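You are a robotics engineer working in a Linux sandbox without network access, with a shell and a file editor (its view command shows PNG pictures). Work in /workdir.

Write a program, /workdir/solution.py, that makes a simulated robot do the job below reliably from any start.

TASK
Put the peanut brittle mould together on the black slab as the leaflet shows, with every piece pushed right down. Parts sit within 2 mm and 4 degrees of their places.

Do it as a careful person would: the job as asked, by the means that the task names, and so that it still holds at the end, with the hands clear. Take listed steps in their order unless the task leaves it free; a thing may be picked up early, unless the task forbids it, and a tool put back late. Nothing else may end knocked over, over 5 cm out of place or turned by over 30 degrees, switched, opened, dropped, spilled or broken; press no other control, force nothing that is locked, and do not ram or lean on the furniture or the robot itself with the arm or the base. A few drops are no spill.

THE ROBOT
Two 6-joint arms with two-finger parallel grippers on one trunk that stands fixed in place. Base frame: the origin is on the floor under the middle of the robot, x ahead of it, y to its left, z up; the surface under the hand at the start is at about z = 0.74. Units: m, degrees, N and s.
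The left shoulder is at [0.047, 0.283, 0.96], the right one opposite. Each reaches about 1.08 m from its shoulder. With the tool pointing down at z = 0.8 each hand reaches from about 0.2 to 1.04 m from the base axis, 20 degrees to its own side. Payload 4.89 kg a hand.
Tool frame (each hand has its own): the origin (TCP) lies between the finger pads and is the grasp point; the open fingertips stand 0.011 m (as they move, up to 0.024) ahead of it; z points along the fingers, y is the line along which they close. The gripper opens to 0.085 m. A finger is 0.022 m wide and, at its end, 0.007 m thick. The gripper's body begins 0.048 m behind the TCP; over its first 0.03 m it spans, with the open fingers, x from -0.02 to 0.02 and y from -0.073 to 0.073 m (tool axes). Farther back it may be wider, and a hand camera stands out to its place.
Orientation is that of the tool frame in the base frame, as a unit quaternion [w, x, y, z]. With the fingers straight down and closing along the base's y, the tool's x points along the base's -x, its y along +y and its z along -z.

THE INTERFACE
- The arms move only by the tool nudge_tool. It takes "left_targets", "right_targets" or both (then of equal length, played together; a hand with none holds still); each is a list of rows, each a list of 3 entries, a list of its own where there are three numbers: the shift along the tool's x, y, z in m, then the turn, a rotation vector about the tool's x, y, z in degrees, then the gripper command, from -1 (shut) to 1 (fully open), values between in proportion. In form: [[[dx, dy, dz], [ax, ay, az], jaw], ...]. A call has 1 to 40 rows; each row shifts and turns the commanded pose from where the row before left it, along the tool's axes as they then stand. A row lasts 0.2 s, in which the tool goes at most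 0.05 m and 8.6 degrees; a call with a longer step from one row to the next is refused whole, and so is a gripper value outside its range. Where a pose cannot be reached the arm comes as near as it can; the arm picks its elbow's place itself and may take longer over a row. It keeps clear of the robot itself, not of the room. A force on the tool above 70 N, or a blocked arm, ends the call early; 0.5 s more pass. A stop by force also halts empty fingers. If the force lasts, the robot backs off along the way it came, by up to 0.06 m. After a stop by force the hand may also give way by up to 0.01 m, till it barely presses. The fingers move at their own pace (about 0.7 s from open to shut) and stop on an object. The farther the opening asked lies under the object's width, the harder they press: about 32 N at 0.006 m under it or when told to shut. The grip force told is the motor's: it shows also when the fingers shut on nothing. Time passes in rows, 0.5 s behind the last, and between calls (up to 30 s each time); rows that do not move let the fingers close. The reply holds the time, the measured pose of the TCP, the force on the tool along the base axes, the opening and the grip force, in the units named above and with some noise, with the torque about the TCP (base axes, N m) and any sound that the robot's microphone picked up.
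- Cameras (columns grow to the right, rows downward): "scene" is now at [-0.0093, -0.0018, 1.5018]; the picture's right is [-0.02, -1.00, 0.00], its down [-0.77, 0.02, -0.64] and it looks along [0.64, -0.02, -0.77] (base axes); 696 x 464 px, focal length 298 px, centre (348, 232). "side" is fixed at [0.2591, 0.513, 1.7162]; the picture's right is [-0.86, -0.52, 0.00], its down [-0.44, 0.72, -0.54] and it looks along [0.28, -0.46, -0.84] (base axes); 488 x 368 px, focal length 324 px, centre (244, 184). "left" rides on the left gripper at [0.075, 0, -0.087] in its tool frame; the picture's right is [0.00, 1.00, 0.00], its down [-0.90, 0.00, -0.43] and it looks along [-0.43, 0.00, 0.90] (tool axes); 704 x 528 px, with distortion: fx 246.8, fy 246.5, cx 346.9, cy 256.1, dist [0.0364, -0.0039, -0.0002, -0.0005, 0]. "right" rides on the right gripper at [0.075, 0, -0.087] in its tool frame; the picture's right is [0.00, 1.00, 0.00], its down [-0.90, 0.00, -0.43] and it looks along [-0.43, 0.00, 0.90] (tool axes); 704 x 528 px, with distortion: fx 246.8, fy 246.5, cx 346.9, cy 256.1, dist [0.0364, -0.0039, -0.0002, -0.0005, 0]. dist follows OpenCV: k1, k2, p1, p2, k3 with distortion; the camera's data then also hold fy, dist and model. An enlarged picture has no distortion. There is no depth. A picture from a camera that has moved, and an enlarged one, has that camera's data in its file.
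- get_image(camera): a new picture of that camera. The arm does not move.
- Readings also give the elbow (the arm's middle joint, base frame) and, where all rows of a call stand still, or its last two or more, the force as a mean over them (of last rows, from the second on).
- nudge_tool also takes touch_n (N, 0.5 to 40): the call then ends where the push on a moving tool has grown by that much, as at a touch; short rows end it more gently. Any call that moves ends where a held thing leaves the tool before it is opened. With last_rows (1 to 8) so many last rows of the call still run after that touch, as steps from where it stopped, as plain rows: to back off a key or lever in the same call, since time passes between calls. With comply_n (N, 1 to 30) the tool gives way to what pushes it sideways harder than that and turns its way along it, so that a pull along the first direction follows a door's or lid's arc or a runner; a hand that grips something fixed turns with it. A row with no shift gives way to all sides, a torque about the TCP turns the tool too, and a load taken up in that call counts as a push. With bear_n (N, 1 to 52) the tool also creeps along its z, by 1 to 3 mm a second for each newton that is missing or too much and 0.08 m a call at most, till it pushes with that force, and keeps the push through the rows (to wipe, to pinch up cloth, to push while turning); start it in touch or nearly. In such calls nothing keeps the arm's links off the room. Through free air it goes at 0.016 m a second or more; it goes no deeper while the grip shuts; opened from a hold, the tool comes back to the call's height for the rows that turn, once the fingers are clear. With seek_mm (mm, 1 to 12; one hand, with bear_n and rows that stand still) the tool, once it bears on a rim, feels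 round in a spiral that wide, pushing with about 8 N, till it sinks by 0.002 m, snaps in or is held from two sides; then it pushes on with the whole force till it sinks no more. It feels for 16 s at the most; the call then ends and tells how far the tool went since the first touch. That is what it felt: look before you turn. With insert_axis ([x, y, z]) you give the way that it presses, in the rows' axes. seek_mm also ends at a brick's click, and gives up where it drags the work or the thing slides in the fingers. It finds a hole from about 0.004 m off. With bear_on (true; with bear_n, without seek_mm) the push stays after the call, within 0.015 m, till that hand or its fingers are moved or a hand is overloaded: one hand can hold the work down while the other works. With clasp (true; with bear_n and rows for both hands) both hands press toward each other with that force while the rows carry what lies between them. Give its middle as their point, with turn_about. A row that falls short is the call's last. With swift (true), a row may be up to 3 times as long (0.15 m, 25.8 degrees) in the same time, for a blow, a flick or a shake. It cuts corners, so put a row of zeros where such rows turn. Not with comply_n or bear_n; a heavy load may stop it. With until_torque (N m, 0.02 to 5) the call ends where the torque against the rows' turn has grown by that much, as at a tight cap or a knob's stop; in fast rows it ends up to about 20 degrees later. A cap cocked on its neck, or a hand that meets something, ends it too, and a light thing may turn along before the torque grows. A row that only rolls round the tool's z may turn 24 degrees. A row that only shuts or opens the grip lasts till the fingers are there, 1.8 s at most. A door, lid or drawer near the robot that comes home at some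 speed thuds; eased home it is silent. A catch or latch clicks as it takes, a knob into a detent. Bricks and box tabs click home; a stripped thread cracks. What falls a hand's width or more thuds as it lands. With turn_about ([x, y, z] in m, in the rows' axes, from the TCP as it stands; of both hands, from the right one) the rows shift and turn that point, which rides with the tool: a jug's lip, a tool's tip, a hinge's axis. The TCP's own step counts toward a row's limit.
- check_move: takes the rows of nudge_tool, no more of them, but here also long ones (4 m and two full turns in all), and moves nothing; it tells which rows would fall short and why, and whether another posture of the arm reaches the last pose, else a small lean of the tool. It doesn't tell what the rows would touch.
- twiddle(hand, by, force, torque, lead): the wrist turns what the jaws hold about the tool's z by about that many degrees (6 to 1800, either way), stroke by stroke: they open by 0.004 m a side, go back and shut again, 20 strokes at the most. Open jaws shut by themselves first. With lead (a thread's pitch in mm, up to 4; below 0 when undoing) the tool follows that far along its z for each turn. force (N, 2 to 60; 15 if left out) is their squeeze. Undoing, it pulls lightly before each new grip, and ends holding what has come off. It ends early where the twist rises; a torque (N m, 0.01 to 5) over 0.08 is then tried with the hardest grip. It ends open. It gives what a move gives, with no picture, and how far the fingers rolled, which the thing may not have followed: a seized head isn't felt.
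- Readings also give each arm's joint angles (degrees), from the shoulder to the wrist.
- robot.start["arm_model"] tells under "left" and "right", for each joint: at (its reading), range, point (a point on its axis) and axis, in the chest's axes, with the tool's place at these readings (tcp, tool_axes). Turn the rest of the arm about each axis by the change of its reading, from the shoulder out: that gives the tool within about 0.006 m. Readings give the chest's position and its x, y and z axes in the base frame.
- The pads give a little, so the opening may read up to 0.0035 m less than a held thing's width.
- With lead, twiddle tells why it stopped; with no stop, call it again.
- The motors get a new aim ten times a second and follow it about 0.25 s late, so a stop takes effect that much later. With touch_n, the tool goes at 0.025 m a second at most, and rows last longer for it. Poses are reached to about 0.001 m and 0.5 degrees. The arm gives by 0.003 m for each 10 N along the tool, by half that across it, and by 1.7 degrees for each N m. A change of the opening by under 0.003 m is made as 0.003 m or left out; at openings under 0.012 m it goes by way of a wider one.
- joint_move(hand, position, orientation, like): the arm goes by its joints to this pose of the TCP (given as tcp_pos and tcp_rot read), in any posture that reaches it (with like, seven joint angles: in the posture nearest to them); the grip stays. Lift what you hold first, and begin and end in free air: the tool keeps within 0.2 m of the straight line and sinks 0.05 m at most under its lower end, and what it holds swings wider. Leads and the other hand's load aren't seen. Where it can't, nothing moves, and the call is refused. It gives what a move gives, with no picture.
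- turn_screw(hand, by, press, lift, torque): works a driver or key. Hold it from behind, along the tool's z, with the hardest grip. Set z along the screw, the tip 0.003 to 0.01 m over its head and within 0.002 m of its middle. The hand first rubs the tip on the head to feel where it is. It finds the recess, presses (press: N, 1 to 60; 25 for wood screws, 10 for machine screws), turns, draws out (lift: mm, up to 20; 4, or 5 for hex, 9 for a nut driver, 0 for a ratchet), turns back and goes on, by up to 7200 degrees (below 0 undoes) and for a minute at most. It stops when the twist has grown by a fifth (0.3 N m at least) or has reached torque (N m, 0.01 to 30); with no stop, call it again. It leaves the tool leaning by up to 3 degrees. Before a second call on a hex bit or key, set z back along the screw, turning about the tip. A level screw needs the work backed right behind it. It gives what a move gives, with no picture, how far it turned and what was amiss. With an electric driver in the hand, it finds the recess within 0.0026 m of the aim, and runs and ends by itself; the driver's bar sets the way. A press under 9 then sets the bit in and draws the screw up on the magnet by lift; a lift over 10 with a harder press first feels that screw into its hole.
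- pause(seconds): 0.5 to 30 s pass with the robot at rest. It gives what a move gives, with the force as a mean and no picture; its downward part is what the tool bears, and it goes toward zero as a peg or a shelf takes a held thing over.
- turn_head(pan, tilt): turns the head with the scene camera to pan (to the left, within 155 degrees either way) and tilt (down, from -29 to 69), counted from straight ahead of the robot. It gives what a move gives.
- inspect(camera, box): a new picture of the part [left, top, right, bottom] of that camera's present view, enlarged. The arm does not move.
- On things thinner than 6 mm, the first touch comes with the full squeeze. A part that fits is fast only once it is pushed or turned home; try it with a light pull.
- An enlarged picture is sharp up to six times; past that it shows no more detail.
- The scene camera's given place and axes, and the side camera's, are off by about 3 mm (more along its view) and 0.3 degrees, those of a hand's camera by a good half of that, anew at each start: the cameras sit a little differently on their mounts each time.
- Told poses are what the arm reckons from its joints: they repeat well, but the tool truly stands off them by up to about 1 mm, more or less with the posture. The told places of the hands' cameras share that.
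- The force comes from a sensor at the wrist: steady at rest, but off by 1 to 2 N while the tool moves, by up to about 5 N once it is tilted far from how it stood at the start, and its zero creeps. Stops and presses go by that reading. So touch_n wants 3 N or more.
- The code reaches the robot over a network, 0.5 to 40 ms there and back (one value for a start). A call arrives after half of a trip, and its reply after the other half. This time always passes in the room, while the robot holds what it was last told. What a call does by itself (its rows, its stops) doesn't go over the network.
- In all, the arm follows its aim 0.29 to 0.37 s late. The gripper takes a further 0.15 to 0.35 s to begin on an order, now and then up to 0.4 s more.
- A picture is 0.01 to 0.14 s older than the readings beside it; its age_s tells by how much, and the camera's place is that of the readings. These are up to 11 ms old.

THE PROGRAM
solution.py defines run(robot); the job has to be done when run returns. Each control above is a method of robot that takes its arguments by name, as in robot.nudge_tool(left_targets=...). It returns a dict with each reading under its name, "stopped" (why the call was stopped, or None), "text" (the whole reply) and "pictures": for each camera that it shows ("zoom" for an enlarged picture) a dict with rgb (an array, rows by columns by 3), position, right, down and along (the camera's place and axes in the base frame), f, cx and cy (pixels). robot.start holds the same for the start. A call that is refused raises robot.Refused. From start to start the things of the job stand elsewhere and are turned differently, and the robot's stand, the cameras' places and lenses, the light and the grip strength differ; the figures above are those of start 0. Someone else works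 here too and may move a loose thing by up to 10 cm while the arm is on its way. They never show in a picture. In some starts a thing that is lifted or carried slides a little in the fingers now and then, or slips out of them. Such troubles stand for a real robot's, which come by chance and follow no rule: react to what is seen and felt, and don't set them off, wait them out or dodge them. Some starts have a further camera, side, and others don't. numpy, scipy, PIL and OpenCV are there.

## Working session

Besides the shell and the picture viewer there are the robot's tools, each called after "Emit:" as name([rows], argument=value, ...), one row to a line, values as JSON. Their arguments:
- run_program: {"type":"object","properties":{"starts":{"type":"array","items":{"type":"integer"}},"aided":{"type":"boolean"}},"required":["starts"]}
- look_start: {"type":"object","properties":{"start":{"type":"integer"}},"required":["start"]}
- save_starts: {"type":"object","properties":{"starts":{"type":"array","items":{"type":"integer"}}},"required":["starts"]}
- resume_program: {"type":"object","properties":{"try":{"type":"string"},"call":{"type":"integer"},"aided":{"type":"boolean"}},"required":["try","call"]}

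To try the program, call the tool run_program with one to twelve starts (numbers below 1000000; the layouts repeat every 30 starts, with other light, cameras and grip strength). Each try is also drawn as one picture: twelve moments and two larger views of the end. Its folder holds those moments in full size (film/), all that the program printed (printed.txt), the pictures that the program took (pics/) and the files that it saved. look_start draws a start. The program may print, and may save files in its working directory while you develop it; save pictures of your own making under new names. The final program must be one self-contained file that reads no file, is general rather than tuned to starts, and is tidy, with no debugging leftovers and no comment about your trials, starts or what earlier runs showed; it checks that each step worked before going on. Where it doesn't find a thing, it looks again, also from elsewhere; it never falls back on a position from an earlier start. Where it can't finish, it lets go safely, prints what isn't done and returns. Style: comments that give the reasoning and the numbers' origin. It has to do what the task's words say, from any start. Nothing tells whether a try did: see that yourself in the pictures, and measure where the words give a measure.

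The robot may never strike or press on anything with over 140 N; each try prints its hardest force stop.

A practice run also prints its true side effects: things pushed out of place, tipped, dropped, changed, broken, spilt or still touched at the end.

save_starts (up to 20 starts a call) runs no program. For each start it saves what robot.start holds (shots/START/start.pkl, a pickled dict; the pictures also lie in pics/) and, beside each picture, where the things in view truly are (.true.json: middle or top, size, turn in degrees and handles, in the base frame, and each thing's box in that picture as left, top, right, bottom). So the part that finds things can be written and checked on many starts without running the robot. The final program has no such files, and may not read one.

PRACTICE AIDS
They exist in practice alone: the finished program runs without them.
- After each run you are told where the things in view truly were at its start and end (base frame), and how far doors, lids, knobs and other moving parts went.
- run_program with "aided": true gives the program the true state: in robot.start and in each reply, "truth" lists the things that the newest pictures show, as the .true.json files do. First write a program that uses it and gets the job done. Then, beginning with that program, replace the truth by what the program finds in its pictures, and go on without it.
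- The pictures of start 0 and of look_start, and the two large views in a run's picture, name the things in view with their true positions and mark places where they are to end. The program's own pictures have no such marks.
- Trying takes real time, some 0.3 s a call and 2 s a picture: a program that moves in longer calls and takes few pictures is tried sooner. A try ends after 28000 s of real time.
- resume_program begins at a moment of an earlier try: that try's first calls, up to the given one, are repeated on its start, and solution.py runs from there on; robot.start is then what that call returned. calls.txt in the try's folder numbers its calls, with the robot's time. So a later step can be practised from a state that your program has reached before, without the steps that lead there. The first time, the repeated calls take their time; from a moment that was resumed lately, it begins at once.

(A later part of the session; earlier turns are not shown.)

```bash
cd /workdir; cat dev/src/a_base.py dev/src/b_shapes.py
```

```text
"""Put the peanut brittle mould together on the slab, in the leaflet's order.

Every piece is found by fitting its edge model to hand camera pictures, picked up, stood upright
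by a handover where it lies on its side, lined up over its seat while both hand cameras watch,
pushed down, and measured again.  Lengths are in metres, angles in degrees, poses 4x4 matrices.
"""
import collections
import contextlib
import copy
import itertools

import cv2
import numpy as np
from scipy.spatial.transform import Rotation

MM = 0.001
X, Y, Z = np.eye(3)


class Trouble(Exception):
    """A step did not work out; `where` is the place that needs a new look before the next try."""

    def __init__(self, what, where=None):
        super().__init__(what)
        self.where = where


# ------------------------------------------------------------------------------------- geometry

def unit(v):
    return v / np.linalg.norm(v, axis=-1, keepdims=True)


def turn(vector):
    """Rotation matrix of a rotation vector in degrees."""
    return cv2.Rodrigues(np.radians(np.asarray(vector, float)))[0]


def turn_of(R):
    """Rotation vector in degrees of a rotation matrix."""
    return Rotation.from_matrix(R).as_rotvec(degrees=True)


def pose(p=(0, 0, 0), R=np.eye(3)):
    T = np.eye(4)
    T[:3, :3], T[:3, 3] = R, p
    return T


def inverse(T):
    return pose(-T[:3, :3].T @ T[:3, 3], T[:3, :3].T)


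def apply(T, points):
    return np.asarray(points) @ T[:3, :3].T + T[:3, 3]


def shifted(T, by):
    """The pose T moved along the base axes."""
    return pose(by) @ T


def at_height(T, z):
    return shifted(T, Z * (z - T[2, 3]))


def gap_between(A, B):
    """Distance and angle between two poses."""
    return np.linalg.norm(A[:3, 3] - B[:3, 3]), np.linalg.norm(turn_of(A[:3, :3].T @ B[:3, :3]))


def swing(a, b):
    """The smallest rotation that takes the unit vector a to b."""
    axis = np.cross(a, b)
    sine = np.linalg.norm(axis)
    return turn(axis / max(sine, 1e-12) * np.degrees(np.arctan2(sine, a @ b)))


def heading(v):
    return np.degrees(np.arctan2(v[1], v[0]))


def wrap(angle, period=360):
    return (angle + period / 2) % period - period / 2


DOWN = np.diag([-1.0, 1.0, -1.0])  # fingers down, the hand's camera on the robot's side


def pointing(yaw=0.0, along=-Z):
    """Tool orientation: DOWN turned about the vertical, then swung to point along a direction."""
    return swing(-Z, unit(np.asarray(along, float))) @ turn(Z * yaw) @ DOWN


def yaw_of(R):
    """The yaw that `pointing` needs to give R."""
    return heading(swing(-Z, R[:, 2]).T @ -R[:, 0])


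# --------------------------------------------------------------------------------------- shapes
# Sizes were measured in enlarged pictures of the parts.  In a piece's own frame x runs along it,
# y through its thickness and z up, as it stands in the mould.

TABLE_Z = 0.740
HEIGHT = 28 * MM                  # of every piece
PIN_X, PIN_Y, PIN_HEIGHT = 127 * MM, 73 * MM, 20 * MM
WALL_X, LONG_Y = 108.5 * MM, 21 * MM
SHORT_XS = 35 * MM * np.arange(-2, 3)
NARROW, WIDE = 4.2 * MM, 11.2 * MM  # slots: 0.6 mm of play to each side of a 3 or 10 mm piece


def box(centre, half, R=np.eye(3)):
    return pose(centre, R), np.array(half, float)


TABLE = box((0.6, 0, TABLE_Z - 0.1), (2, 2, 0.1))


class Shape:
    """A solid as boxes (for hiding and for collisions) and as points on its edges (for fitting).

    Each edge point has the edge's direction and the normals of the two faces that meet there.
    """

    def __init__(self, name, half, wooden=False, rounding=0.0):
        self.name, self.half, self.wooden, self.rounding = name, np.array(half) * MM, wooden, rounding
        self.boxes, self.notches = [], []
        self.edges = np.zeros((0, 4, 3))

    def add_edge(self, a, b, normal_a, normal_b):
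        length = np.linalg.norm(b - a)
        # Short edges alone fix a piece lengthwise, so they get more points; corners are blurred.
        count = int(np.ceil(length / ((4 if length > 20 * MM else 1.5) * MM)))
        rim = min(0.3, (0.8 * MM + 1.5 * self.rounding) / length)
        rows = [[a + t * (b - a), unit(b - a), normal_a, normal_b] for t in np.linspace(rim, 1 - rim, count)]
        self.edges = np.concatenate([self.edges, rows])

    def add_circle(self, centre, radius, face, wall_sign):
        for angle in range(0, 360, 20):
            out = turn(Z * angle)[:, 0]
            row = [centre + radius * out, np.cross(Z, out), face, wall_sign * out]
            self.edges = np.concatenate([self.edges, [row]])

    def extrude(self, across, depth=0.0, upper=(), lower=()):
        """Build the solid from its outline in x and `across`, with (x, width) notches in two sides."""
        v, w = np.eye(3)[across], np.eye(3)[3 - across]
        hx, hv, hw = self.half[0], self.half[across], self.half[3 - across]
        outline, self.notches = [], [x for x, _ in (*upper, *lower)]
        for side, notches in ((-1, lower), (1, upper)):  # anticlockwise
            outline.append((side * hx, side * hv))
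            for x, width in sorted(notches, reverse=side > 0):
                first, last, floor = x + side * width / 2, x - side * width / 2, side * (hv - depth)
                outline += [(first, side * hv), (first, floor), (last, floor), (last, side * hv)]
            outline.append((-side * hx, side * hv))
        corners = np.array([x * X + y * v for x, y in outline])
        runs = unit(np.roll(corners, -1, axis=0) - corners)
        normals = np.outer(runs @ v, X) - np.outer(runs @ X, v)
        for i, a in enumerate(corners):
            b = corners[(i + 1) % len(corners)]
            for side in (-1, 1):
                self.add_edge(a + side * hw * w, b + side * hw * w, normals[i], side * w)
            if runs[i - 1] @ normals[i] > 0:  # inner corners hardly show
                self.add_edge(a - hw * w, a + hw * w, normals[i - 1], normals[i])
        cuts = np.unique(corners[:, 0])
        for first, last in zip(cuts, cuts[1:]):
            mid = (first + last) / 2
            top, foot = (hv - depth * any(abs(mid - x) < width / 2 for x, width in notches)
                         for notches in (upper, lower))
            self.boxes.append(box(mid * X + (top - foot) / 2 * v,
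                                  (last - first) / 2 * X + (top + foot) / 2 * v + hw * w))
        return self

    def add_racks(self, xs, y, thickness):
        """The four small blocks that hold a piece upright on a board, at each of the xs (all in mm)."""
        for x, a, b in itertools.product(xs, (-1, 1), (-1, 1)):
            self.boxes.append(box(np.array([x + a * (thickness / 2 + 3), b * y, 10.5]) * MM, np.array([2.5, 5, 5.5]) * MM))


def make_shapes():
    for_short = [(x, NARROW) for x in SHORT_XS]
    for_long = [(y, NARROW) for y in (-LONG_Y, LONG_Y)]
    for_walls = [(x, WIDE) for x in (-WALL_X, WALL_X)]
    rail = Shape("rail", (138, 10, 14), wooden=True).extrude(1, 6 * MM, upper=for_short + for_walls)
    wall = Shape("end wall", (68.4, 5, 14), wooden=True).extrude(2, HEIGHT / 2, upper=for_long)
    long = Shape("long divider", (121, 1.5, 14)).extrude(2, HEIGHT / 2, upper=for_short, lower=for_walls)
    short = Shape("short divider", (68.4, 1.5, 14)).extrude(2, HEIGHT / 2, lower=for_long)
    slab = Shape("slab", (150, 100, 9), rounding=1.5 * MM).extrude(1)
    for a, b in itertools.product((-1, 1), repeat=2):
        rail.add_circle(a * PIN_X * X + b * HEIGHT / 2 * Z, 4.6 * MM, b * Z, -1)
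    rail_board = Shape("rail board", (100, 150, 5), rounding=1.5 * MM).extrude(1)
    divider_board = Shape("divider board", (140, 85, 5), rounding=1.5 * MM).extrude(1)
    rail_board.add_racks((30, 74), 88, 3)
    divider_board.add_racks(range(-120, 37, 39), 52, 3)
    divider_board.add_racks((77, 119), 52, 10)
    return rail, wall, long, short, slab, rail_board, divider_board


RAIL, WALL, LONG, SHORT, SLAB, RAIL_BOARD, DIVIDER_BOARD = make_shapes()
PINS = [box((a * PIN_X, b * PIN_Y, SLAB.half[2] + PIN_HEIGHT / 2), (3.5 * MM, 3.5 * MM, PIN_HEIGHT / 2))
        for a, b in itertools.product((-1, 1), repeat=2)]
CORNERS = np.array(list(itertools.product((-1, 1), repeat=3)))


class Body:
    """A shape at a pose in the base frame."""

    def __init__(self, shape, T):
        self.shape, self.T, self.merit, self.setbacks = shape, T, 0, 0

    @property
    def centre(self):
        return self.T[:3, 3]

    @property
    def corners(self):
        return apply(self.T, CORNERS * self.shape.half)

    def boxes(self):
        return placed(self.T, self.shape.boxes)


def envelope(body, margin):
    """A plain block round a body, to keep a fit away from that body's edges."""
    shape = Shape("envelope", (body.shape.half + margin) / MM)
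    shape.boxes = [box((0, 0, 0), shape.half)]
    return Body(shape, body.T)


def fingertip(gap):
    """How far the fingertips stand ahead of the TCP: they swing on links 57.5 mm long."""
    return np.sqrt(0.0575 ** 2 - (gap / 2 - 0.0057) ** 2) - 0.033


def gripper_boxes(gap):
    """The gripper in its tool frame: the two pads first, then the links and the body."""
    tip, y = fingertip(gap), gap / 2

    def link(side, a, b, half_width, half_thickness):
        a, b = np.array([0, side * a[0], a[1]]), np.array([0, side * b[0], b[1]])
        run = unit(b - a)
        return box((a + b) / 2, (half_width, half_thickness, np.linalg.norm(b - a) / 2 + half_thickness / 2),
                   np.column_stack([X, np.cross(run, X), run]))

    knuckle = (y + 0.0255, tip - 0.051)
    elbow = (0.0555 + 0.08 * gap, -0.0635 - 0.28 * gap)
    boxes = [box((0, side * (y + 0.0035), tip - 0.019), (0.011, 0.0035, 0.019)) for side in (-1, 1)]
    for side in (-1, 1):
        # A finger's back slopes out by 0.45 mm for each mm from its tip.
        boxes += [link(side, (y + 0.0045, tip - 0.003), (y + 0.026, tip - 0.051), 0.011, 0.003),
                  link(side, (y + 0.007, tip - 0.022), (y + 0.009, tip - 0.045), 0.009, 0.006),
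                  link(side, (y + 0.009, tip - 0.042), knuckle, 0.0135, 0.007),
                  link(side, knuckle, elbow, 0.0135, 0.007),
                  link(side, (y + 0.0075, tip - 0.0445), (0.0132, -0.0775), 0.0195, 0.006),
                  link(side, elbow, (0.03, -0.0835), 0.0135, 0.007)]
    return boxes + [box((0, 0, -0.08), (0.03, 0.04, 0.017)), box((0, 0, -0.16), (0.038, 0.04, 0.07))]


def make_pads():
    """The sharp edges of the fully open pads that the hand's camera sees, in the tool frame."""
    pads = Shape("pads", (11, 50, 26))
    for side in (-1, 1):
        for ends in (((-11, 42.8, -24), (-11, 42.8, 5)), ((11, 43.9, -24), (11, 43.9, 4)),
                     ((11, 49.35, -24), (11, 49.35, -3)), ((-5, 42.8, 11.3), (5, 42.8, 11.3)),
                     ((-10, 42.8, -26), (10, 42.8, -26))):
            pads.add_edge(*(np.array(ends) * (MM, side * MM, MM)), -side * Y, -side * Y)
    return pads


PADS = make_pads()


def placed(T, boxes):
    return [(T @ frame, half) for frame, half in boxes]


def clearance(these, those, enough=0.03):
    """The least gap between two sets of boxes, by separating axes; `enough` where it is wider."""
    (A, a), (B, b) = ([np.array(column) for column in zip(*boxes)] for boxes in (these, those))
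    between = B[None, :, :3, 3] - A[:, None, :3, 3]
    outside = (np.abs(np.einsum("ijk,jkl->ijl", between, B[:, :3, :3])) - b).max(-1)
    i, j = np.nonzero(outside - np.linalg.norm(a, axis=1)[:, None] < enough)
    if not len(i):
        return enough
    U, V = A[i, :3, :3].transpose(0, 2, 1), B[j, :3, :3].transpose(0, 2, 1)
    axes = np.concatenate([U, V, unit(np.cross(U[:, :, None], V[:, None]).reshape(-1, 9, 3) + 1e-9)], axis=1)
    span = sum((np.abs(axes @ W.transpose(0, 2, 1)) * half[:, None]).sum(-1) for W, half in ((U, a[i]), (V, b[j])))
    return min(enough, (np.abs((axes * between[i, j, None]).sum(-1)) - span).max(1).min())
```

```bash
cd /workdir; cat dev/src/f_job.py; cat dev/t33.py dev/t24.py dev/t16.py
```

```text
# ------------------------------------------------------------------------------------ the table

HIGH = TABLE_Z + 0.33      # a TCP at this height passes over the leaflet, which is 0.265 tall
CARRY_Z = TABLE_Z + 0.065  # a carried piece's lowest point: 19 mm over the mould, and a short fall


class Seat:
    """A piece's place on the slab.

    `bearer` is the kind of piece whose notches take its two ends, and `rim` the height at which it
    meets its guides.  It stands on them if it is `beside` its place: in mm, along and across.
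    """

    def __init__(self, shape, x, y, yaw, bearer, rim, beside):
        self.shape, self.bearer, self.rim, self.beside = shape, bearer, rim, np.array([*beside, 0]) * MM
        self.T = pose((x, y, SLAB.half[2] + HEIGHT / 2), turn(Z * yaw))


# The leaflet's order.  A rail's grooves are on its +y side, so these yaws turn them inward.
SEATS = ([Seat(RAIL, 0, side * PIN_Y, yaw, None, PIN_HEIGHT, (7, 0)) for side, yaw in ((1, 180), (-1, 0))]
         + [Seat(WALL, x, 0, 90, RAIL, HEIGHT, (0, 6)) for x in (-WALL_X, WALL_X)]
         + [Seat(LONG, 0, y, 0, WALL, HEIGHT, (6, 7)) for y in (LONG_Y, -LONG_Y)]
         + [Seat(SHORT, x, 0, 90, RAIL, HEIGHT, (0, 6)) for x in SHORT_XS])


def twins(shape):
    """The turns after which a piece looks the same."""
    return np.eye(4), pose(R=turn((Y if shape is RAIL else Z) * 180))


def patch(centre, half):
    """The corners of a level rectangle, to frame a picture."""
    return centre + CORNERS[::2] * (*half, 0)


class Workplace:
    """What is known to be on the table, how to move among it and how to look at it."""

    def __init__(self, robot):
        self.robot, self.readings = robot, dict(robot.start)
        self.left, self.right = self.hands = [Hand(robot, side, self.readings) for side in ("left", "right")]
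        self.room, self.leaflet = [TABLE], []
        self.slab, self.boards, self.loose, self.seated = None, {}, [], {}
        self.surveys = 0

    def other(self, hand):
        return self.right if hand is self.left else self.left

    def hand_for(self, point):
        """The hand on that side of the slab, unless it is full."""
        hand = self.left if point[1] > self.slab.centre[1] else self.right
        return self.other(hand) if hand.held else hand

    def inmost_first(self):
        """The hands in the order in which they can go back to their own sides."""
        return sorted(self.hands, key=lambda hand: (hand.pose[1, 3] - self.slab.centre[1]) * hand.outward)

    def bodies(self, but=None):
        return [body for body in (self.slab, *self.boards.values(), *self.loose, *self.seated.values())
                if body is not but]

    def obstacles(self, but=None):
        return (self.room + self.leaflet + placed(self.slab.T, PINS)
                + [part for body in self.bodies(but) for part in body.boxes()])

    def missing(self, shape):
        at_hand = [*self.loose, *self.seated.values(), *(hand.held for hand in self.hands if hand.held)]
        return sum(seat.shape is shape for seat in SEATS) - sum(body.shape is shape for body in at_hand)

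    # ------------------------------------------------------------------------------------ moving

    def route(self, hand, goal):
        """The first of some ever higher and wider ways to the goal that touches nothing."""
        start, moving, other = hand.pose, hand.boxes(), self.other(hand)
        fixed = self.obstacles() + placed(other.pose, other.boxes())
        rooms = [clearance(placed(T, moving), fixed) for T in (start, goal)]
        if rooms[1] < 0:
            return None
        ways = [[goal]]
        for z in (TABLE_Z + 0.12, TABLE_Z + 0.2, HIGH):
            up, over = (shifted(T, Z * max(z - T[2, 3], 0)) for T in (start, goal))
            ways += [[up, goal], [over, goal], [up, over, goal],
                     [up, shifted(up, -0.07 * X), shifted(over, -0.07 * X), over, goal]]
        for goals in ways:
            way = hand.plan(goals, 0.03 if hand.held else 0.045)
            if way and all(clearance(placed(T, moving), fixed, 0.012) > min(0.011, *rooms) - MM for T in way[0]):
                return way[0]
        return None

    def travel(self, hand, *goals, rest=0):
        """Go to the first of these poses that can be reached; the arm needs two rows to come to rest."""
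        for goal in goals:
            way = hand.plan([goal]) and self.route(hand, goal)
            if way:
                stopped = hand.play(way, rest)
                if stopped or gap_between(hand.pose, goal)[0] > 0.01:
                    raise Trouble(f"the {hand.side} arm did not get there: {stopped}")
                return
        raise Trouble(f"no way for the {hand.side} arm to {goals[0][:3, 3].round(2)}")

    def park(self, hand):
        """Out of the other hand's way; a piece is kept low, in case it falls."""
        place = np.array([0.42, self.slab.centre[1] + (0.36 if hand is self.left else -0.5),
                          TABLE_Z + 0.12 if hand.held else HIGH])
        if np.linalg.norm(hand.pose[:3, 3] - place) > 0.05:
            self.travel(hand, *(pose(place - hand.outward * less * Y, DOWN) for less in (0, 0.04)))

    def reaches(self, hand, seat):
        """Whether the hand gets to a seat, with room to spare for lining up."""
        place = apply(self.slab.T, seat.T[:3, 3]) + (0.02, -0.045 * hand.outward, 0.08)
        return bool(hand.plan([pose(place, DOWN)], 0.08))

    # ----------------------------------------------------------------------------------- looking

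    def view(self, hand, eye, target, half):
        """Look at a patch of the table from `eye`, or from nearer the arm's home if need be."""
        hand.opening = FULL_GAP
        home = unit(np.array([0.5, 0.2 * hand.outward, HIGH + 0.1]) - eye)
        self.travel(hand, *(hand.aimed(eye + home * by, target) for by in np.arange(0, 0.25, 0.03)), rest=2)
        return hand.look(patch(target, half), self.leaflet)

    def spot_slab(self):
        """Roughly, with the head's camera; with the head turned if the first picture won't do."""
        picture = self.readings["pictures"].get("scene")
        grippers = [(T, half + 0.008) for hand in self.hands for T, half in placed(hand.pose, gripper_boxes(hand.gap))]
        for pan in (0, 20, -20, None):
            self.slab = picture and find_plate(View(picture, hidden_by=grippers), SLAB, blackness, (0.65, 0), (0.35, 0.5))
            if self.slab:
                return
            if pan is None:
                raise Trouble("the slab is nowhere to be seen")
            self.robot.turn_head(pan=pan, tilt=50)
            picture = self.robot.get_image(camera="scene")["pictures"]["scene"]

    def follow_slab(self, guesses, views, reach):
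        """Measure the slab from the guess that suits the views best; what is on it has gone along."""
        def measured(guess):
            slab = Body(SLAB, guess)
            mould = [Body(body.shape, guess @ inverse(self.slab.T) @ body.T) for body in self.seated.values()]
            fit([(slab, ON_TABLE)], views, [*self.boards.values(), *self.loose, *mould], reach)
            for body in mould:
                body.T = slab.T @ inverse(guess) @ body.T
            return sum(sum(support(body, views, mould)) for body in [slab, *mould]), slab, mould

        _, self.slab, mould = max(map(measured, guesses), key=lambda result: result[0])
        for body, moved in zip(self.seated.values(), mould):
            body.T = moved.T

    def find_slab(self, hand):
        """From a wide view above it, which also shows the camera's colour cast: the slab is grey."""
        self.park(self.other(hand))
        hand.opening = FULL_GAP
        self.travel(hand, pose((*self.slab.centre[:2] + (-0.03, 0.06 * hand.outward), HIGH), DOWN), rest=2)
        view = hand.look(hidden_by=self.leaflet)
        found = find_plate(view, SLAB, blackness, self.slab.centre[:2], (0.3, 0.3)) or self.slab
        # An end wall cuts 40 mm off the black patch, so its middle may be off by that much.
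        self.follow_slab([self.slab.T] + [found.T @ pose(by * X) for by in (0, -0.02, 0.02, -0.04, 0.04)], [view], 15 * MM)
        log('slab', show(self.slab), np.round(support(self.slab, [view], self.bodies()), 2))
        if min(support(self.slab, [view], self.bodies())) < 0.25:
            raise Trouble("the slab is not to be seen", self.slab.centre)
        if not self.seated:
            colours, valid, _ = view.overhead(TABLE_Z + 2 * SLAB.half[2], self.slab.centre[:2], (0.06, 0.06), 2 * MM)
            grey = np.median(colours[valid], axis=0) * hand.cast
            hand.cast = grey / grey.mean()
        return view

    def find_room(self, view):
        """The leaflet behind the slab and the wall left of the table; unseen, they count as close."""
        hand, (x, y, _) = self.left, self.slab.centre
        front = free_table(view, self.slab.centre + 0.125 * X, 0, 0.2, 0.1) or x + 0.15
        self.leaflet = [box((front + 0.1, y, TABLE_Z + 0.135), (0.105, 0.27, 0.135))]
        self.travel(hand, pose((x - 0.08, y + 0.28, HIGH), DOWN), rest=2)
        edge = free_table(hand.look(), self.slab.centre + (-0.1, 0.47, 0), 1, 0.4, 0.15) or y + 0.55
        self.room = [TABLE, box((0.6, edge + 0.11, 1), (2, 0.1, 1))]
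        hand.chain.y_limit = edge - 0.037  # the wrist's housings are that thick
        log('room', round(front - x, 3), round(edge - y, 3))

    def find_boards(self, views, centre, settled):
        """The two boards are much alike, so where both shapes claim one place the better fit wins."""
        guesses = [find_plate(views[0], shape, yellowness, centre[:2], (0.3, 0.3))
                   for shape in (RAIL_BOARD, DIVIDER_BOARD) if shape not in settled]
        for board in filter(None, guesses):
            fit([(board, ON_TABLE)], views, reach=12 * MM)
            board.merit = min(support(board, views))
            log('board', show(board), np.round(support(board, views), 2))
            rivals = [other for other in self.boards.values()
                      if other.shape is not board.shape and np.linalg.norm(other.centre - board.centre) < 0.15]
            if board.merit > max([0.42] + [other.merit for other in rivals]):
                self.boards = {other.shape: other for other in [*self.boards.values(), board] if other not in rivals}

    def survey(self, place, half=(0.19, 0.21)):
        """Bring up to date what lies loose in a patch of the table.  Returns the views."""
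        centre, hand = np.array([*place[:2], TABLE_Z + 0.02]), self.hand_for(place)
        self.park(self.other(hand))
        # From a triangle, as any straight edge lies well across two of its sides; a new one each time.
        self.surveys += 1
        views = [self.view(hand, centre + 1.8 * half[1] * (turn(Z * angle) @ (0.26, 0, 1) - 0.1 * X), centre, half)
                 for angle in 47 * self.surveys + np.array([0, 120, 240])]
        keep('survey', views, self)

        def in_patch(body):
            return np.all(np.abs(body.centre - centre)[:2] < np.array(half) - 0.04)

        self.find_boards(views, centre, [shape for shape, board in self.boards.items()
                                         if not in_patch(board) or min(support(board, views, self.bodies())) > 0.4])
        for piece in [piece for piece in self.loose if in_patch(piece)]:
            fit([(piece, SURVEYED)], views, self.bodies())
            piece.merit = merit(piece, views, self.bodies())
            if piece.merit < LIKELY:
                log('   gone', show(piece), round(piece.merit, 1))
                self.loose.remove(piece)
        for piece in find_pieces(views, [shape for shape in OFF_MIDDLE if self.missing(shape) > 0], self.bodies()):
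            log('   found', show(piece), round(piece.merit, 1))
            self.loose.append(piece)
        for piece in sorted(self.loose, key=lambda piece: piece.merit):
            if self.missing(piece.shape) < 0:
                self.loose.remove(piece)
        return views

    def search(self, shape, near):
        """Survey one patch after the other for missing pieces; not for long while others are at hand."""
        # The boards, the slab, the gaps between them and the table round about.
        places = [self.slab.centre + (dx, dy, 0) for dx, dy in
                  ((0.02, 0.36), (0.02, -0.36), (0, 0), (0, 0.18), (0, -0.18), (-0.18, 0.18), (-0.18, -0.18), (0, -0.6))]
        for count, place in enumerate([near, *sorted(places, key=lambda place: np.linalg.norm(place - near))]):
            if not self.missing(shape) or (count > 1 and any(piece.shape is shape for piece in self.loose)):
                return
            self.survey(place)

    # ------------------------------------------------------------------------ checking the mould

    def misfit(self, piece, seat):
        """How far a piece's corners are off their places in the seat, sideways and upward."""
        ideal = CORNERS * piece.shape.half
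        offs = [apply(inverse(self.slab.T @ seat.T) @ piece.T @ twin, ideal) - ideal for twin in twins(piece.shape)]
        off = min(offs, key=np.linalg.norm)
        return np.abs(off[:, :2]).max(), off[:, 2].max()

    def shows(self, body, views):
        """Whether the views have its edges, as far as nothing hides them."""
        return (edge_responses(body, views, self.bodies())[0] - 0.25).sum() >= 0

    def check_mould(self, views):
        """Measure the mould anew; returns the seats that look empty or whose pieces are off."""
        keep('mould', views, self)
        self.follow_slab([self.slab.T], views, 6 * MM)
        for seat, body in self.seated.items():
            body.T = self.slab.T @ seat.T
        fit([(self.slab, UNMOVED)] + [(body, SEATED) for body in self.seated.values()], views, self.bodies(),
            3 * MM, [(view, ARM_ERROR) for view in views])
        log('mould', np.round(support(self.slab, views, self.bodies()), 2), *['%s(%.1f %.1f|%.2f)' % (b.shape.name[0], *np.array(self.misfit(b, s)) / MM, support(b, views, self.bodies())[0]) for s, b in self.seated.items()])
        return [seat for seat, body in self.seated.items()
                if not self.shows(body, views) or self.misfit(body, seat)[0] > 2.8 * MM]
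"""t33.py RUNS: right way round against flipped, on recorded line-up views"""
import os; os.environ['OMP_NUM_THREADS']=os.environ['OPENBLAS_NUM_THREADS']='1'
from dbg import *; L=lib(); from _lib import *
import multiprocessing as mp
cv2.setNumThreads(1); L.log=lambda *a,**k:None
def work(run):
    out=[]
    for tag,make,st,n in kept(L,run):
        if tag!='line_up': continue
        h=next(h for h in st['hands'].values() if h['held']); p=body(L,h['held']); v=make()[0]; r=[]
        T=h['pose']@h['grip']; end=h['grip'][0,3]+p.shape.half[0]
        for flip in (0,180):
            p.T=T@pose(R=turn((Z if p.shape is RAIL else X)*flip))
            if p.shape is RAIL: slide(p,[v],6*MM)
            fit([(p,(2 if p.shape is RAIL else .1,.7,1.5,.05,.3,.3))],[v],reach=1.5*MM)
            if p.shape is not RAIL and end<.1: slide_to_end(p,v)
            e,a=edge_responses(p,[v]); r+=[(e[a]-.2).sum(),(e[~a]-.5).sum(),support(p,[v])[1]]
        out.append((run[-11:],n,p.shape.name[0],*np.round(r,2)))
    return out
R=sum(mp.Pool(2).map(work,[r for a in sys.argv[1:] for r in sorted(glob.glob('/workdir/runs/'+a+'*')) if os.path.exists(r+'/keep.pkl')],1),[]); pickle.dump(R,open('/tmp/t33.pkl','wb'))
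for s in 'rels':
    A=np.array([r[3:] for r in R if r[2]==s]); print(s,len(A))
    for name,d in (('across',A[:,0]-A[:,3]),('along',A[:,1]-A[:,4]),('both',A[:,0]-A[:,3]+A[:,1]-A[:,4]),('support',A[:,2]-A[:,5])): print('   ',name,np.sort(d)[:6].round(2),np.median(d).round(2))
"""t24.py RUN:CALL.. : the survey pictures at/before these calls (one row each), no overlay unless -o"""
from dbg import *; L=lib(); from _lib import *
L.log=lambda *a,**k:None
ims=[]; ov='-o' in sys.argv
for a in [a for a in sys.argv[1:] if ':' in a]:
    run,call=a.split(':')
    tag,make,st,n=[k for k in kept(L,'/workdir/runs/'+run) if k[0]=='survey' and k[3]<=int(call)][-1]
    bodies=[body(L,d) for d in [st['slab'],*st['boards'],*st['loose'],*st['seated'].values()]]
    print(a,n)
    for v in make(): ims.append(overlay(L,v,bodies if ov else [],mask=False))
save(ims,3)
"""restore a job snapshot offline: from t16 import *; job=get(run,call)"""
from dbg import *
import subprocess,importlib
src=''.join(open(f).read() for f in sorted(glob.glob('/workdir/dev/src/*.py')))+open('/workdir/dev/hook.py').read()
open('/workdir/dev/_full.py','w').write(src)
import _full as L
from _full import *
L.log=lambda *a,**k:print(*a,**k)
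def get(run,call):
    return restore(pickle.load(open(f'/workdir/runs/{run}/snap.pkl','rb'))[call],None)
```

```bash
cd /workdir; cat dev/src/c_vision.py; cat dev/t26.py dev/t27.py dev/dbg.py
```

```text
# --------------------------------------------------------------------------------------- vision

def camera_pose(picture):
    left, _, right = np.linalg.svd(np.column_stack([picture[k] for k in ("right", "down", "along")]))
    return pose(picture["position"], left @ right)


class View:
    """A picture without distortion, with its camera's pose and its edge pixels."""

    def __init__(self, picture, correction=np.eye(4), hidden_by=(), cast=1.0):
        self.T = camera_pose(picture) @ correction
        self.f, self.middle = picture["f"], np.array([picture["cx"], picture["cy"]]) - 0.5
        rgb = (np.asarray(picture["rgb"]) / cast).astype(np.float32)
        self.size = np.array(rgb.shape[1::-1])
        self.rgb = cv2.GaussianBlur(rgb, (0, 0), 1.0)
        self.free = np.zeros(rgb.shape[:2], np.uint8)
        self.free[3:-3, 3:-3] = 1
        for T, half in hidden_by:
            uv, depth = self.project(apply(T, CORNERS * (half + MM)))
            if (depth > 0.01).sum() > 2:
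                cv2.fillConvexPoly(self.free, cv2.convexHull(uv[depth > 0.01].round().astype(np.int32)), 0)
        self.find_edge_pixels()

    @property
    def eye(self):
        return self.T[:3, 3]

    def project(self, points):
        local = (points - self.eye) @ self.T[:3, :3]
        return self.middle + self.f * local[..., :2] / np.maximum(local[..., 2:], 1e-3), local[..., 2]

    def rays(self, uv):
        return unit(np.concatenate([(uv - self.middle) / self.f, np.ones_like(uv[..., :1])], -1)) @ self.T[:3, :3].T

    def at(self, image, uv):
        column, row = np.moveaxis(np.clip(np.rint(uv), 0, self.size - 1).astype(np.intp), -1, 0)
        return image[row, column]

    def find_edge_pixels(self):
        # Logarithms make an edge's strength independent of the light; hue counts more than
        # brightness since wood on wood differs mostly in hue and shadows mostly in brightness.
        r, g, b = cv2.split(np.log(self.rgb + 20))
        self.tint = cv2.GaussianBlur(np.dstack([r - g, g - b]), (0, 0), 0.7)
        channels = (r + g + b) / 3, 1.2 * self.tint[..., 0], 0.7 * self.tint[..., 1]
        gx, gy = (np.array([cv2.Scharr(c, -1, i, 1 - i) / 32 for c in channels]) for i in (1, 0))
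        xx, xy, yy = (gx * gx).sum(0), (gx * gy).sum(0), (gy * gy).sum(0)
        angle = np.arctan2(2 * xy, xx - yy) / 2
        slope = np.sqrt((xx + yy + np.hypot(xx - yy, 2 * xy)) / 2)
        nx, ny = np.cos(angle), np.sin(angle)
        v, u = np.indices(slope.shape, np.float32)
        ahead, behind = (cv2.remap(slope, u + s * nx, v + s * ny, cv2.INTER_LINEAR) for s in (1, -1))
        floor = max(2.5 * np.median(slope), 0.008)  # most pixels hold nothing but grain
        ridge = (slope > floor) & (slope >= ahead) & (slope > behind) & (self.free > 0)
        ridge[0, 0] = True
        offset = (ahead - behind)[ridge] / (2 * (2 * slope - ahead - behind)[ridge] + 1e-9)
        self.edge_normal = np.column_stack([nx[ridge], ny[ridge]])
        self.edge_at = np.column_stack([u[ridge], v[ridge]]) + self.edge_normal * offset[:, None]
        self.edge_strength = slope[ridge] ** 2 / (slope[ridge] ** 2 + 0.032 ** 2)  # wood grain: 0.015
        _, labels = cv2.distanceTransformWithLabels((~ridge).astype(np.uint8), cv2.DIST_L2, 5,
                                                    labelType=cv2.DIST_LABEL_PIXEL)
        self.nearest_edge = labels - 1

    def locate(self, points, directions):
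        """Pixel, picture normal and pixels per metre of edge points."""
        uv, depth = self.project(points)
        run = self.project(points + directions * MM)[0] - uv
        return uv, unit(run[..., ::-1] * (1, -1) + 1e-9), self.f / np.maximum(depth, 1e-3)

    def edge_near(self, uv, normal):
        """The nearest edge pixel: its offset along the normal, and how well it suits that edge."""
        index = self.at(self.nearest_edge, uv)
        to = self.edge_at[index] - uv
        offset = (to * normal).sum(-1)
        aside = (to * to).sum(-1) - offset ** 2
        agreement = (self.edge_normal[index] * normal).sum(-1) ** 2
        return offset, self.edge_strength[index] * agreement ** 6 * (aside < 2.5)

    def response(self, uv, normal, slack):
        """From 0 to 1: whether the picture has an edge here, within `slack` pixels."""
        offset, suits = self.edge_near(uv, normal)
        return suits * np.exp(-0.5 * (offset / slack) ** 2)

    def overhead(self, z, centre, half, cell):
        """The level plane at z seen from above: colours, where they are valid, and the places."""
        axes = [np.arange(c - h, c + h, cell) for c, h in zip(centre, half)]
        places = np.stack(np.broadcast_arrays(axes[0][None], axes[1][:, None], z), -1)
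        uv = self.project(places)[0].astype(np.float32)
        return cv2.remap(self.rgb, uv, None, cv2.INTER_LINEAR), self.at(self.free, uv) > 0, places


def hidden(points, eye, bodies):
    """Which points have a body between them and the eye."""
    result = np.zeros(len(points), bool)
    for body in (body for body in bodies if body.shape.boxes):
        start, ends = apply(inverse(body.T), eye), apply(inverse(body.T), points)
        centres, halves = (np.array(v) for v in zip(*[(T[:3, 3], half) for T, half in body.shape.boxes]))
        low, high = centres - halves, centres + halves
        # Shrunk a little, so that a body doesn't hide the edges that it merely touches.
        inset = 0.2 * MM + body.shape.rounding
        low[:, 1:] += inset
        high[:, 1:] -= inset
        low[:, 0] += inset
        high[:, 0] -= inset

        def crosses(low, high, ends):
            a, b = ((side[:, None] - start) / (ends - start + 1e-12) for side in (low, high))
            enter, leave = np.minimum(a, b).max(-1), np.maximum(a, b).min(-1)
            return ((enter < leave) & (enter < 1) & (leave > 0)).any(0)

        near = np.flatnonzero(crosses(low.min(0)[None], high.max(0)[None], ends))
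        result[near] |= crosses(low, high, ends[near])
    return result


def visible_edges(body, view, others=(), anywhere=False):
    """The body's edge points that the view should show, in its own frame, and their directions."""
    point, direction, a, b = np.moveaxis(body.shape.edges, 1, 0)
    sight = unit(apply(inverse(body.T), view.eye) - point)
    facing_a, facing_b = (sight * a).sum(1) > 0, (sight * b).sum(1) > 0
    keep = (facing_a | facing_b) & (np.abs((sight * direction).sum(1)) < 0.9)
    if body.shape.rounding:  # a rounded edge is sharp only in outline, where the ray grazes it
        keep &= facing_a != facing_b
        out = unit(np.cross(sight, direction))
        out *= np.sign((out * (a + b)).sum(1))[:, None]
        point = point + body.shape.rounding * (out - a - b)
    world = apply(body.T, point)
    keep &= anywhere | (view.at(view.free, view.project(world)[0]) > 0)
    keep[keep] = ~hidden(world[keep], view.eye, [body, *(o for o in others if o is not body)])
    return point[keep], direction[keep]


# How far things may be off in a fit: mm along, then degrees about, their own axes.
FIXED = (0.001,) * 6
ON_TABLE = (10, 10, 0.01, 0.001, 0.001, 3)
GUESSED = (3, 2, 2, 6, 1.5, 1.5)
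SURVEYED = (3, 2, 2, 0.5, 1, 1.5)
SEATED = (0.7, 0.7, 0.01, 0.01, 0.01, 0.3)  # heights are felt far better than they are seen
UNMOVED = (0.1, 0.1, 0.001, 0.001, 0.001, 0.05)
ARM_ERROR = (1, 1, 1, 0.12, 0.12, 0.12)


def fit(bodies, views, others=(), reach=3 * MM, cameras=()):
    """Move bodies (and cameras) till their edges lie on the pictures' edges.

    bodies are (body, sigma) pairs and cameras (view, sigma) pairs, with sigmas as above.
    Each model point is drawn to all edge pixels within reach, ever more to the nearest.
    Returns the correction found for each camera.
    """
    movers, sigmas = zip(*bodies, *cameras)
    sigma = np.concatenate([np.r_[np.array(s[:3]) * MM, np.radians(s[3:])] for s in sigmas])
    first = [thing.T for thing in movers]
    state = np.zeros(len(sigma))
    scene = [*others, *(body for body, _ in bodies if body not in others)]
    widths = np.geomspace(reach / 2, 0.1 * MM, 7)
    for stage, width in enumerate(widths):
        if stage % 3 == 0:
            seen = [(i, view, *visible_edges(body, view, scene))
                    for i, (body, _) in enumerate(bodies) for view in views]
        terms = []
        for i, view, point, direction in seen:
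            if not len(point):
                continue
            T = bodies[i][0].T
            world = apply(T, point)
            uv, normal, scale = view.locate(world, direction @ T[:3, :3].T)
            blur = np.hypot(width * scale, 0.6)
            steps = 1.5 * np.arange(-int(blur.max() * 1.7) - 1, int(blur.max() * 1.7) + 2)
            offset, suits = view.edge_near(uv[:, None] + steps[:, None] * normal[:, None], normal[:, None])
            # How the pixel moves along the normal as the point moves: `pull`, in the base frame.
            pull = np.column_stack([normal, -((uv - view.middle) * normal).sum(1) / view.f])
            pull = scale[:, None] * pull @ view.T[:3, :3].T
            J = np.zeros((len(point), len(sigma)))
            blocks = [(i, T, 1)] + [(k, view.T, -1) for k, thing in enumerate(movers) if thing is view]
            for k, frame, sign in blocks:
                J[:, 6 * k:6 * k + 3] = sign * pull @ frame[:3, :3]
                J[:, 6 * k + 3:6 * k + 6] = sign * np.cross(world - frame[:3, 3], pull) @ frame[:3, :3]
            terms.append((J, offset + steps, suits * (np.abs(offset) <= 0.75), blur, 0.4 * MM * scale + 0.4))
        step = np.zeros(len(sigma))
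        for _ in range(5):
            H, g = np.diag(sigma ** -2.0), -state / sigma ** 2
            for J, offset, suits, blur, noise in terms:
                share = suits * np.exp(-0.5 * ((offset - (J @ step)[:, None]) / blur[:, None]) ** 2)
                share /= (share.sum(1, keepdims=True) + 0.15) * noise[:, None] ** 2
                H += J.T @ (J * share.sum(1)[:, None])
                g += J.T @ (share * offset).sum(1)
            step = np.linalg.solve(H, g)
        state += step
        changes = [pose(s[:3], turn(np.degrees(s[3:]))) for s in state.reshape(-1, 6)]
        for thing, T, change in zip(movers, first, changes):
            thing.T = T @ change
    return changes[len(bodies):]


def edge_responses(body, views, others=()):
    """How well each visible edge point is met, and whether its edge runs across the body."""
    responses, across = [np.zeros(0)], [np.zeros(0, bool)]
    for view in views:
        point, direction = visible_edges(body, view, others)
        uv, normal, scale = view.locate(apply(body.T, point), direction @ body.T[:3, :3].T)
        responses.append(view.response(uv, normal, np.hypot(0.35 * MM * scale, 0.7)))
        across.append(np.abs(direction[:, 0]) < 0.9)
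    return np.concatenate(responses), np.concatenate(across)


def support(body, views, others=()):
    """The mean edge response along the body and across it."""
    response, across = edge_responses(body, views, others)
    return tuple(response[part].sum() / (part.sum() + 3) for part in (~across, across))


def blackness(rgb, valid):
    """Much darker than the table, which fills most of the picture, and not brown."""
    r, g, _ = np.moveaxis(np.log((rgb + 5) / np.median(rgb[valid] + 5, axis=0)), -1, 0)
    return np.clip((-g - 0.25) / 0.25, 0, 1) * np.clip((0.3 - (r - g)) / 0.1, 0, 1)


def yellowness(rgb, valid):
    """Pale wood has far less blue than green, unlike table, slab and paper."""
    tint = np.log((rgb[..., 1] + 5) / (rgb[..., 2] + 5))
    return np.clip((tint - np.median(tint[valid]) - 0.08) / 0.15, 0, 1)


def find_plate(view, shape, likeness, centre, half):
    """Find the slab or a board as the rectangle that is alike inside and unlike around it."""
    cell = 4 * MM
    rgb, valid, places = view.overhead(TABLE_Z + 2 * shape.half[2], centre, half, cell)
    image = np.where(valid, likeness(rgb, valid), 0.3).astype(np.float32)
    grid = np.moveaxis(np.mgrid[-52:53, -52:53][::-1] * cell, 0, -1)
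    best = (0, None)
    for yaw in range(-180, 0, 3):
        outside = (np.abs(grid @ turn(Z * yaw)[:2, :2]) - shape.half[:2]).max(-1)
        inner, rim, ring = outside < 0, (outside < 0) & (outside > -0.02), (outside > 0) & (outside < 0.02)
        kernel = (inner / inner.sum() + rim / rim.sum()) / 2 - ring / ring.sum()
        score = cv2.filter2D(image, -1, kernel.astype(np.float32), borderType=cv2.BORDER_CONSTANT)
        if score.max() > best[0]:
            spot = places[np.unravel_index(score.argmax(), score.shape)]
            best = (score.max(), Body(shape, pose(spot - shape.half[2] * Z, turn(Z * yaw))))
    return best[1] if best[0] > 0.4 else None


def free_table(view, start, axis, length, half_width):
    """The x or y at which the green table top ends, going from `start` along that base axis."""
    cell, window = 2 * MM, 40
    way = np.eye(2)[axis]
    rgb, valid, places = view.overhead(TABLE_Z, start[:2] + way * length / 2,
                                       way * length / 2 + way[::-1] * half_width, cell)
    green, valid, places = (np.moveaxis(a, 1 - axis, 0) for a in (np.log(rgb + 5) @ (-0.7, 1, -0.3), valid, places))
    rows = np.flatnonzero(valid.sum(1) > 10)
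    profile = np.array([np.median(green[row, valid[row]]) for row in rows])
    # The long windows pass over a piece that lies across the way, the short ones place the step.
    drops = [np.median(profile[max(i - window, 0):i]) - np.median(profile[i:i + window])
             + profile[i - 5:i].mean() - profile[i:i + 5].mean() for i in range(8, len(rows) - 15)]
    return places[rows[8 + np.argmax(drops)], 0, axis] if drops and max(drops) > 0.05 else None


"""t26.py TAG RUNS.. : benchmark of find_pieces on recorded surveys (aided runs) -> /tmp/bench_TAG.pkl"""
import os; os.environ['OMP_NUM_THREADS']=os.environ['OPENBLAS_NUM_THREADS']='1'
from dbg import *; L=lib(); from _lib import *
import multiprocessing as mp
cv2.setNumThreads(1); L.log=lambda *a,**k:None; L.LIKELY=2.0
SH={'grooved rail':RAIL,'end wall':WALL,'long divider':LONG,'short divider':SHORT}
def work(run):
    c=pickle.load(open(run+'/calls.pkl','rb')); out=[]; last=None; same=0
    K=kept(L,run); boards=next(k[2]['boards'] for k in K if len(k[2]['boards'])==2)
    for tag,make,st,n in K:
        if tag!='survey': continue
        if len(st['boards'])<2: st['boards']=boards
        T={}
        for k in range(n-5,n+1):
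            for t in c[k][2].get('truth',[]):
                if t['name'] in SH: T[tuple(np.round(t['centre'],2))]=t
        T=list(T.values()); near=lambda b,t,d=.007:b.shape is SH[t['name']] and np.linalg.norm(b.centre-t['centre'])<d
        known=[body(L,d) for d in [st['slab'],*st['boards'],*st['seated'].values()]]
        known+=[b for b in (body(L,d) for d in st['loose']) if any(near(b,t) for t in T)]
        held=[h for h in st['hands'].values() if h['held']]
        new=[t for t in T if not any(near(b,t) for b in known) and t['centre'][2]<.81]
        key=sorted(tuple(np.round(t['centre'],2)) for t in new); same=same+1 if key==last else 0; last=key
        if same>(5 if new else 0): continue
        views=make(); t0=time.process_time()
        found=find_pieces(views,list({SH[t['name']] for t in new}|{SHORT,LONG}),known); dt=time.process_time()-t0
        for t in new:
            ends=np.array(t['centre'])+np.outer((-1,1),turn(Z*t['yaw'])[:,0])*SH[t['name']].half[0]
            if all(v.at(v.free,v.project(ends)[0]).all() for v in views):
                m=[b for b in found if near(b,t)]
                out.append(('true',run[-11:],n,t['name'],t['centre'],t['tilt'],m[0].merit if m else 0,show(L,m[0])[14:] if m else ''))
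        out+=[('false',run[-11:],n,b.shape.name,b.centre.round(3).tolist(),0,b.merit,show(L,b)[14:]) for b in found if not any(near(b,t) for t in T)]
        out.append(('time',dt))
    return out
runs=[r for a in sys.argv[2:] for r in sorted(glob.glob('/workdir/runs/'+a+'*'))]
R=sum(mp.Pool(os.cpu_count()).map(work,runs,1),[]); pickle.dump(R,open('/tmp/bench_%s.pkl'%sys.argv[1],'wb'))
tr=np.array([r[6] for r in R if r[0]=='true']); fa=np.array([r[6] for r in R if r[0]=='false']); ti=[r[1] for r in R if r[0]=='time']
print(len(ti),'surveys, cpu %.1f'%np.mean(ti),'true',len(tr))
for th in (2,2.5,3,3.3,3.7,4,4.5,5): print(th,'missed',(tr<=th).sum(),'false',(fa>th).sum())
"""t27.py TAG [TAG2]: list misses and false finds, grouped"""
import pickle,sys,collections,numpy as np
for tag in sys.argv[1:]:
    R=pickle.load(open('/tmp/bench_%s.pkl'%tag,'rb')); G=collections.defaultdict(list)
    for r in R:
        if r[0]=='true': G[(r[1],r[3][:5],tuple(np.round(r[4],2).tolist()),round(r[4][2],3),r[5])].append((r[2],round(r[6],1)))
    print('==',tag)
    for k,v in G.items():
        if min(m for _,m in v)<3.5: print('MISS',*k,' '.join('%d:%.1f'%x for x in v[:8]))
    for r in R:
        if r[0]=='false' and r[6]>3.0: print('FALSE',r[1],r[2],r[3][:5],r[7],'%.1f'%r[6])
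import pickle,glob,json,time,sys
from PIL import Image
sys.path.insert(0,'/workdir/dev')
from util import load
def lib(*names):
    src=''.join(open(f).read() for f in sorted(glob.glob('/workdir/dev/src/*.py')) if not names or f.split('/')[-1][0] in names)
    open('/workdir/dev/_lib.py','w').write(src); import _lib; return _lib
def overlay(L,view,bodies,scale=1,others=None,mask=True):
    np,cv2=L.np,L.cv2
    im=view.rgb.clip(0,255).astype(np.uint8)
    im=cv2.resize(im,None,fx=scale,fy=scale,interpolation=cv2.INTER_CUBIC)
    if mask:
        cs,_=cv2.findContours(cv2.resize(view.free,None,fx=scale,fy=scale,interpolation=0),cv2.RETR_LIST,cv2.CHAIN_APPROX_SIMPLE); cv2.drawContours(im,cs,-1,(0,128,255),1)
    for b in bodies:
        p,d=L.visible_edges(b,view,bodies if others is None else others)
        uv,n,sc=view.locate(L.apply(b.T,p),d@b.T[:3,:3].T); r=view.response(uv,n,np.hypot(.35e-3*sc,.7))
        for q,k in zip((uv+.5)*scale-.5,r):
            x,y=int(round(q[0])),int(round(q[1])); im[max(y-(scale>1),0):y+1,max(x-(scale>1),0):x+1]=(0,255,0) if k>.35 else (255,0,255)
    return im
def save(ims,cols,path='/workdir/pics/m0.png'):
    import numpy as np
    h=max(i.shape[0] for i in ims); w=max(i.shape[1] for i in ims); W=np.zeros((h*((len(ims)+cols-1)//cols),w*cols,3),np.uint8)
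    for k,i in enumerate(ims): W[k//cols*h:k//cols*h+i.shape[0],k%cols*w:k%cols*w+i.shape[1]]=i
    Image.fromarray(W).save(path)
def calls(run):
    """recorded calls with their pictures; each reply gets 'rd' = readings so far"""
    import numpy as np
    c=pickle.load(open(run+'/calls.pkl','rb')); fs=sorted(glob.glob(run+'/pics/*.png'),key=lambda f:(int(f.split('/')[-1].split('_')[0]),f)); rest=[f for f in fs if not f.split('/')[-1].startswith('000')]; rd={}
    rest=rest[len(rest)-sum(len(r['pictures']) for _,_,r in c[1:]):]
    for i,(n,k,r) in enumerate(c):
        rd={**rd,**r}; r['rd']=rd
        for cam,p in r['pictures'].items(): p['file']=f'{run}/pics/000_{cam}.png' if i==0 else rest.pop(0)
    return c
def pic(p):
    import numpy as np
    return {**p,'rgb':np.array(Image.open(p['file']).convert('RGB'))}
def show(L,b):
    R=b.T[:3,:3]; np=L.np
    return '%-13s %s yaw %7.2f pitch %5.2f roll %6.2f'%(b.shape.name,(b.centre*1000).round(1),L.heading(R[:,0]),np.degrees(np.arcsin(R[2,0])),np.degrees(np.arctan2(R[2,1],R[2,2])))
def kept(L,run):
    """[(tag, views, state)] as the program had them"""
    c=calls(run); out=[]
    for k in pickle.load(open(run+'/keep.pkl','rb')):
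        def make(more=(),k=k):
            vs=[]
            for n,T,hid,*cast in k["views"]:
                p=pic(next(iter(c[n][2]['pictures'].values())))
                vs.append(L.View(p,L.inverse(L.camera_pose(p))@T,hid+list(more),*cast))
            return vs
        out.append((k['tag'],make,k['state'],k['call']))
    return out
def body(L,d): return L.Body({s.name:s for s in (L.RAIL,L.WALL,L.LONG,L.SHORT,L.SLAB,L.RAIL_BOARD,L.DIVIDER_BOARD)}[d[0]],d[1].copy())
def truth(s):
    out={}
    for f in sorted(glob.glob(f'/workdir/shots/{s%30}/pics/*.true.json')):
        for t in json.load(open(f))['things']: out[(t['name'],tuple(t['centre']))]=t
    return list(out.values())
```

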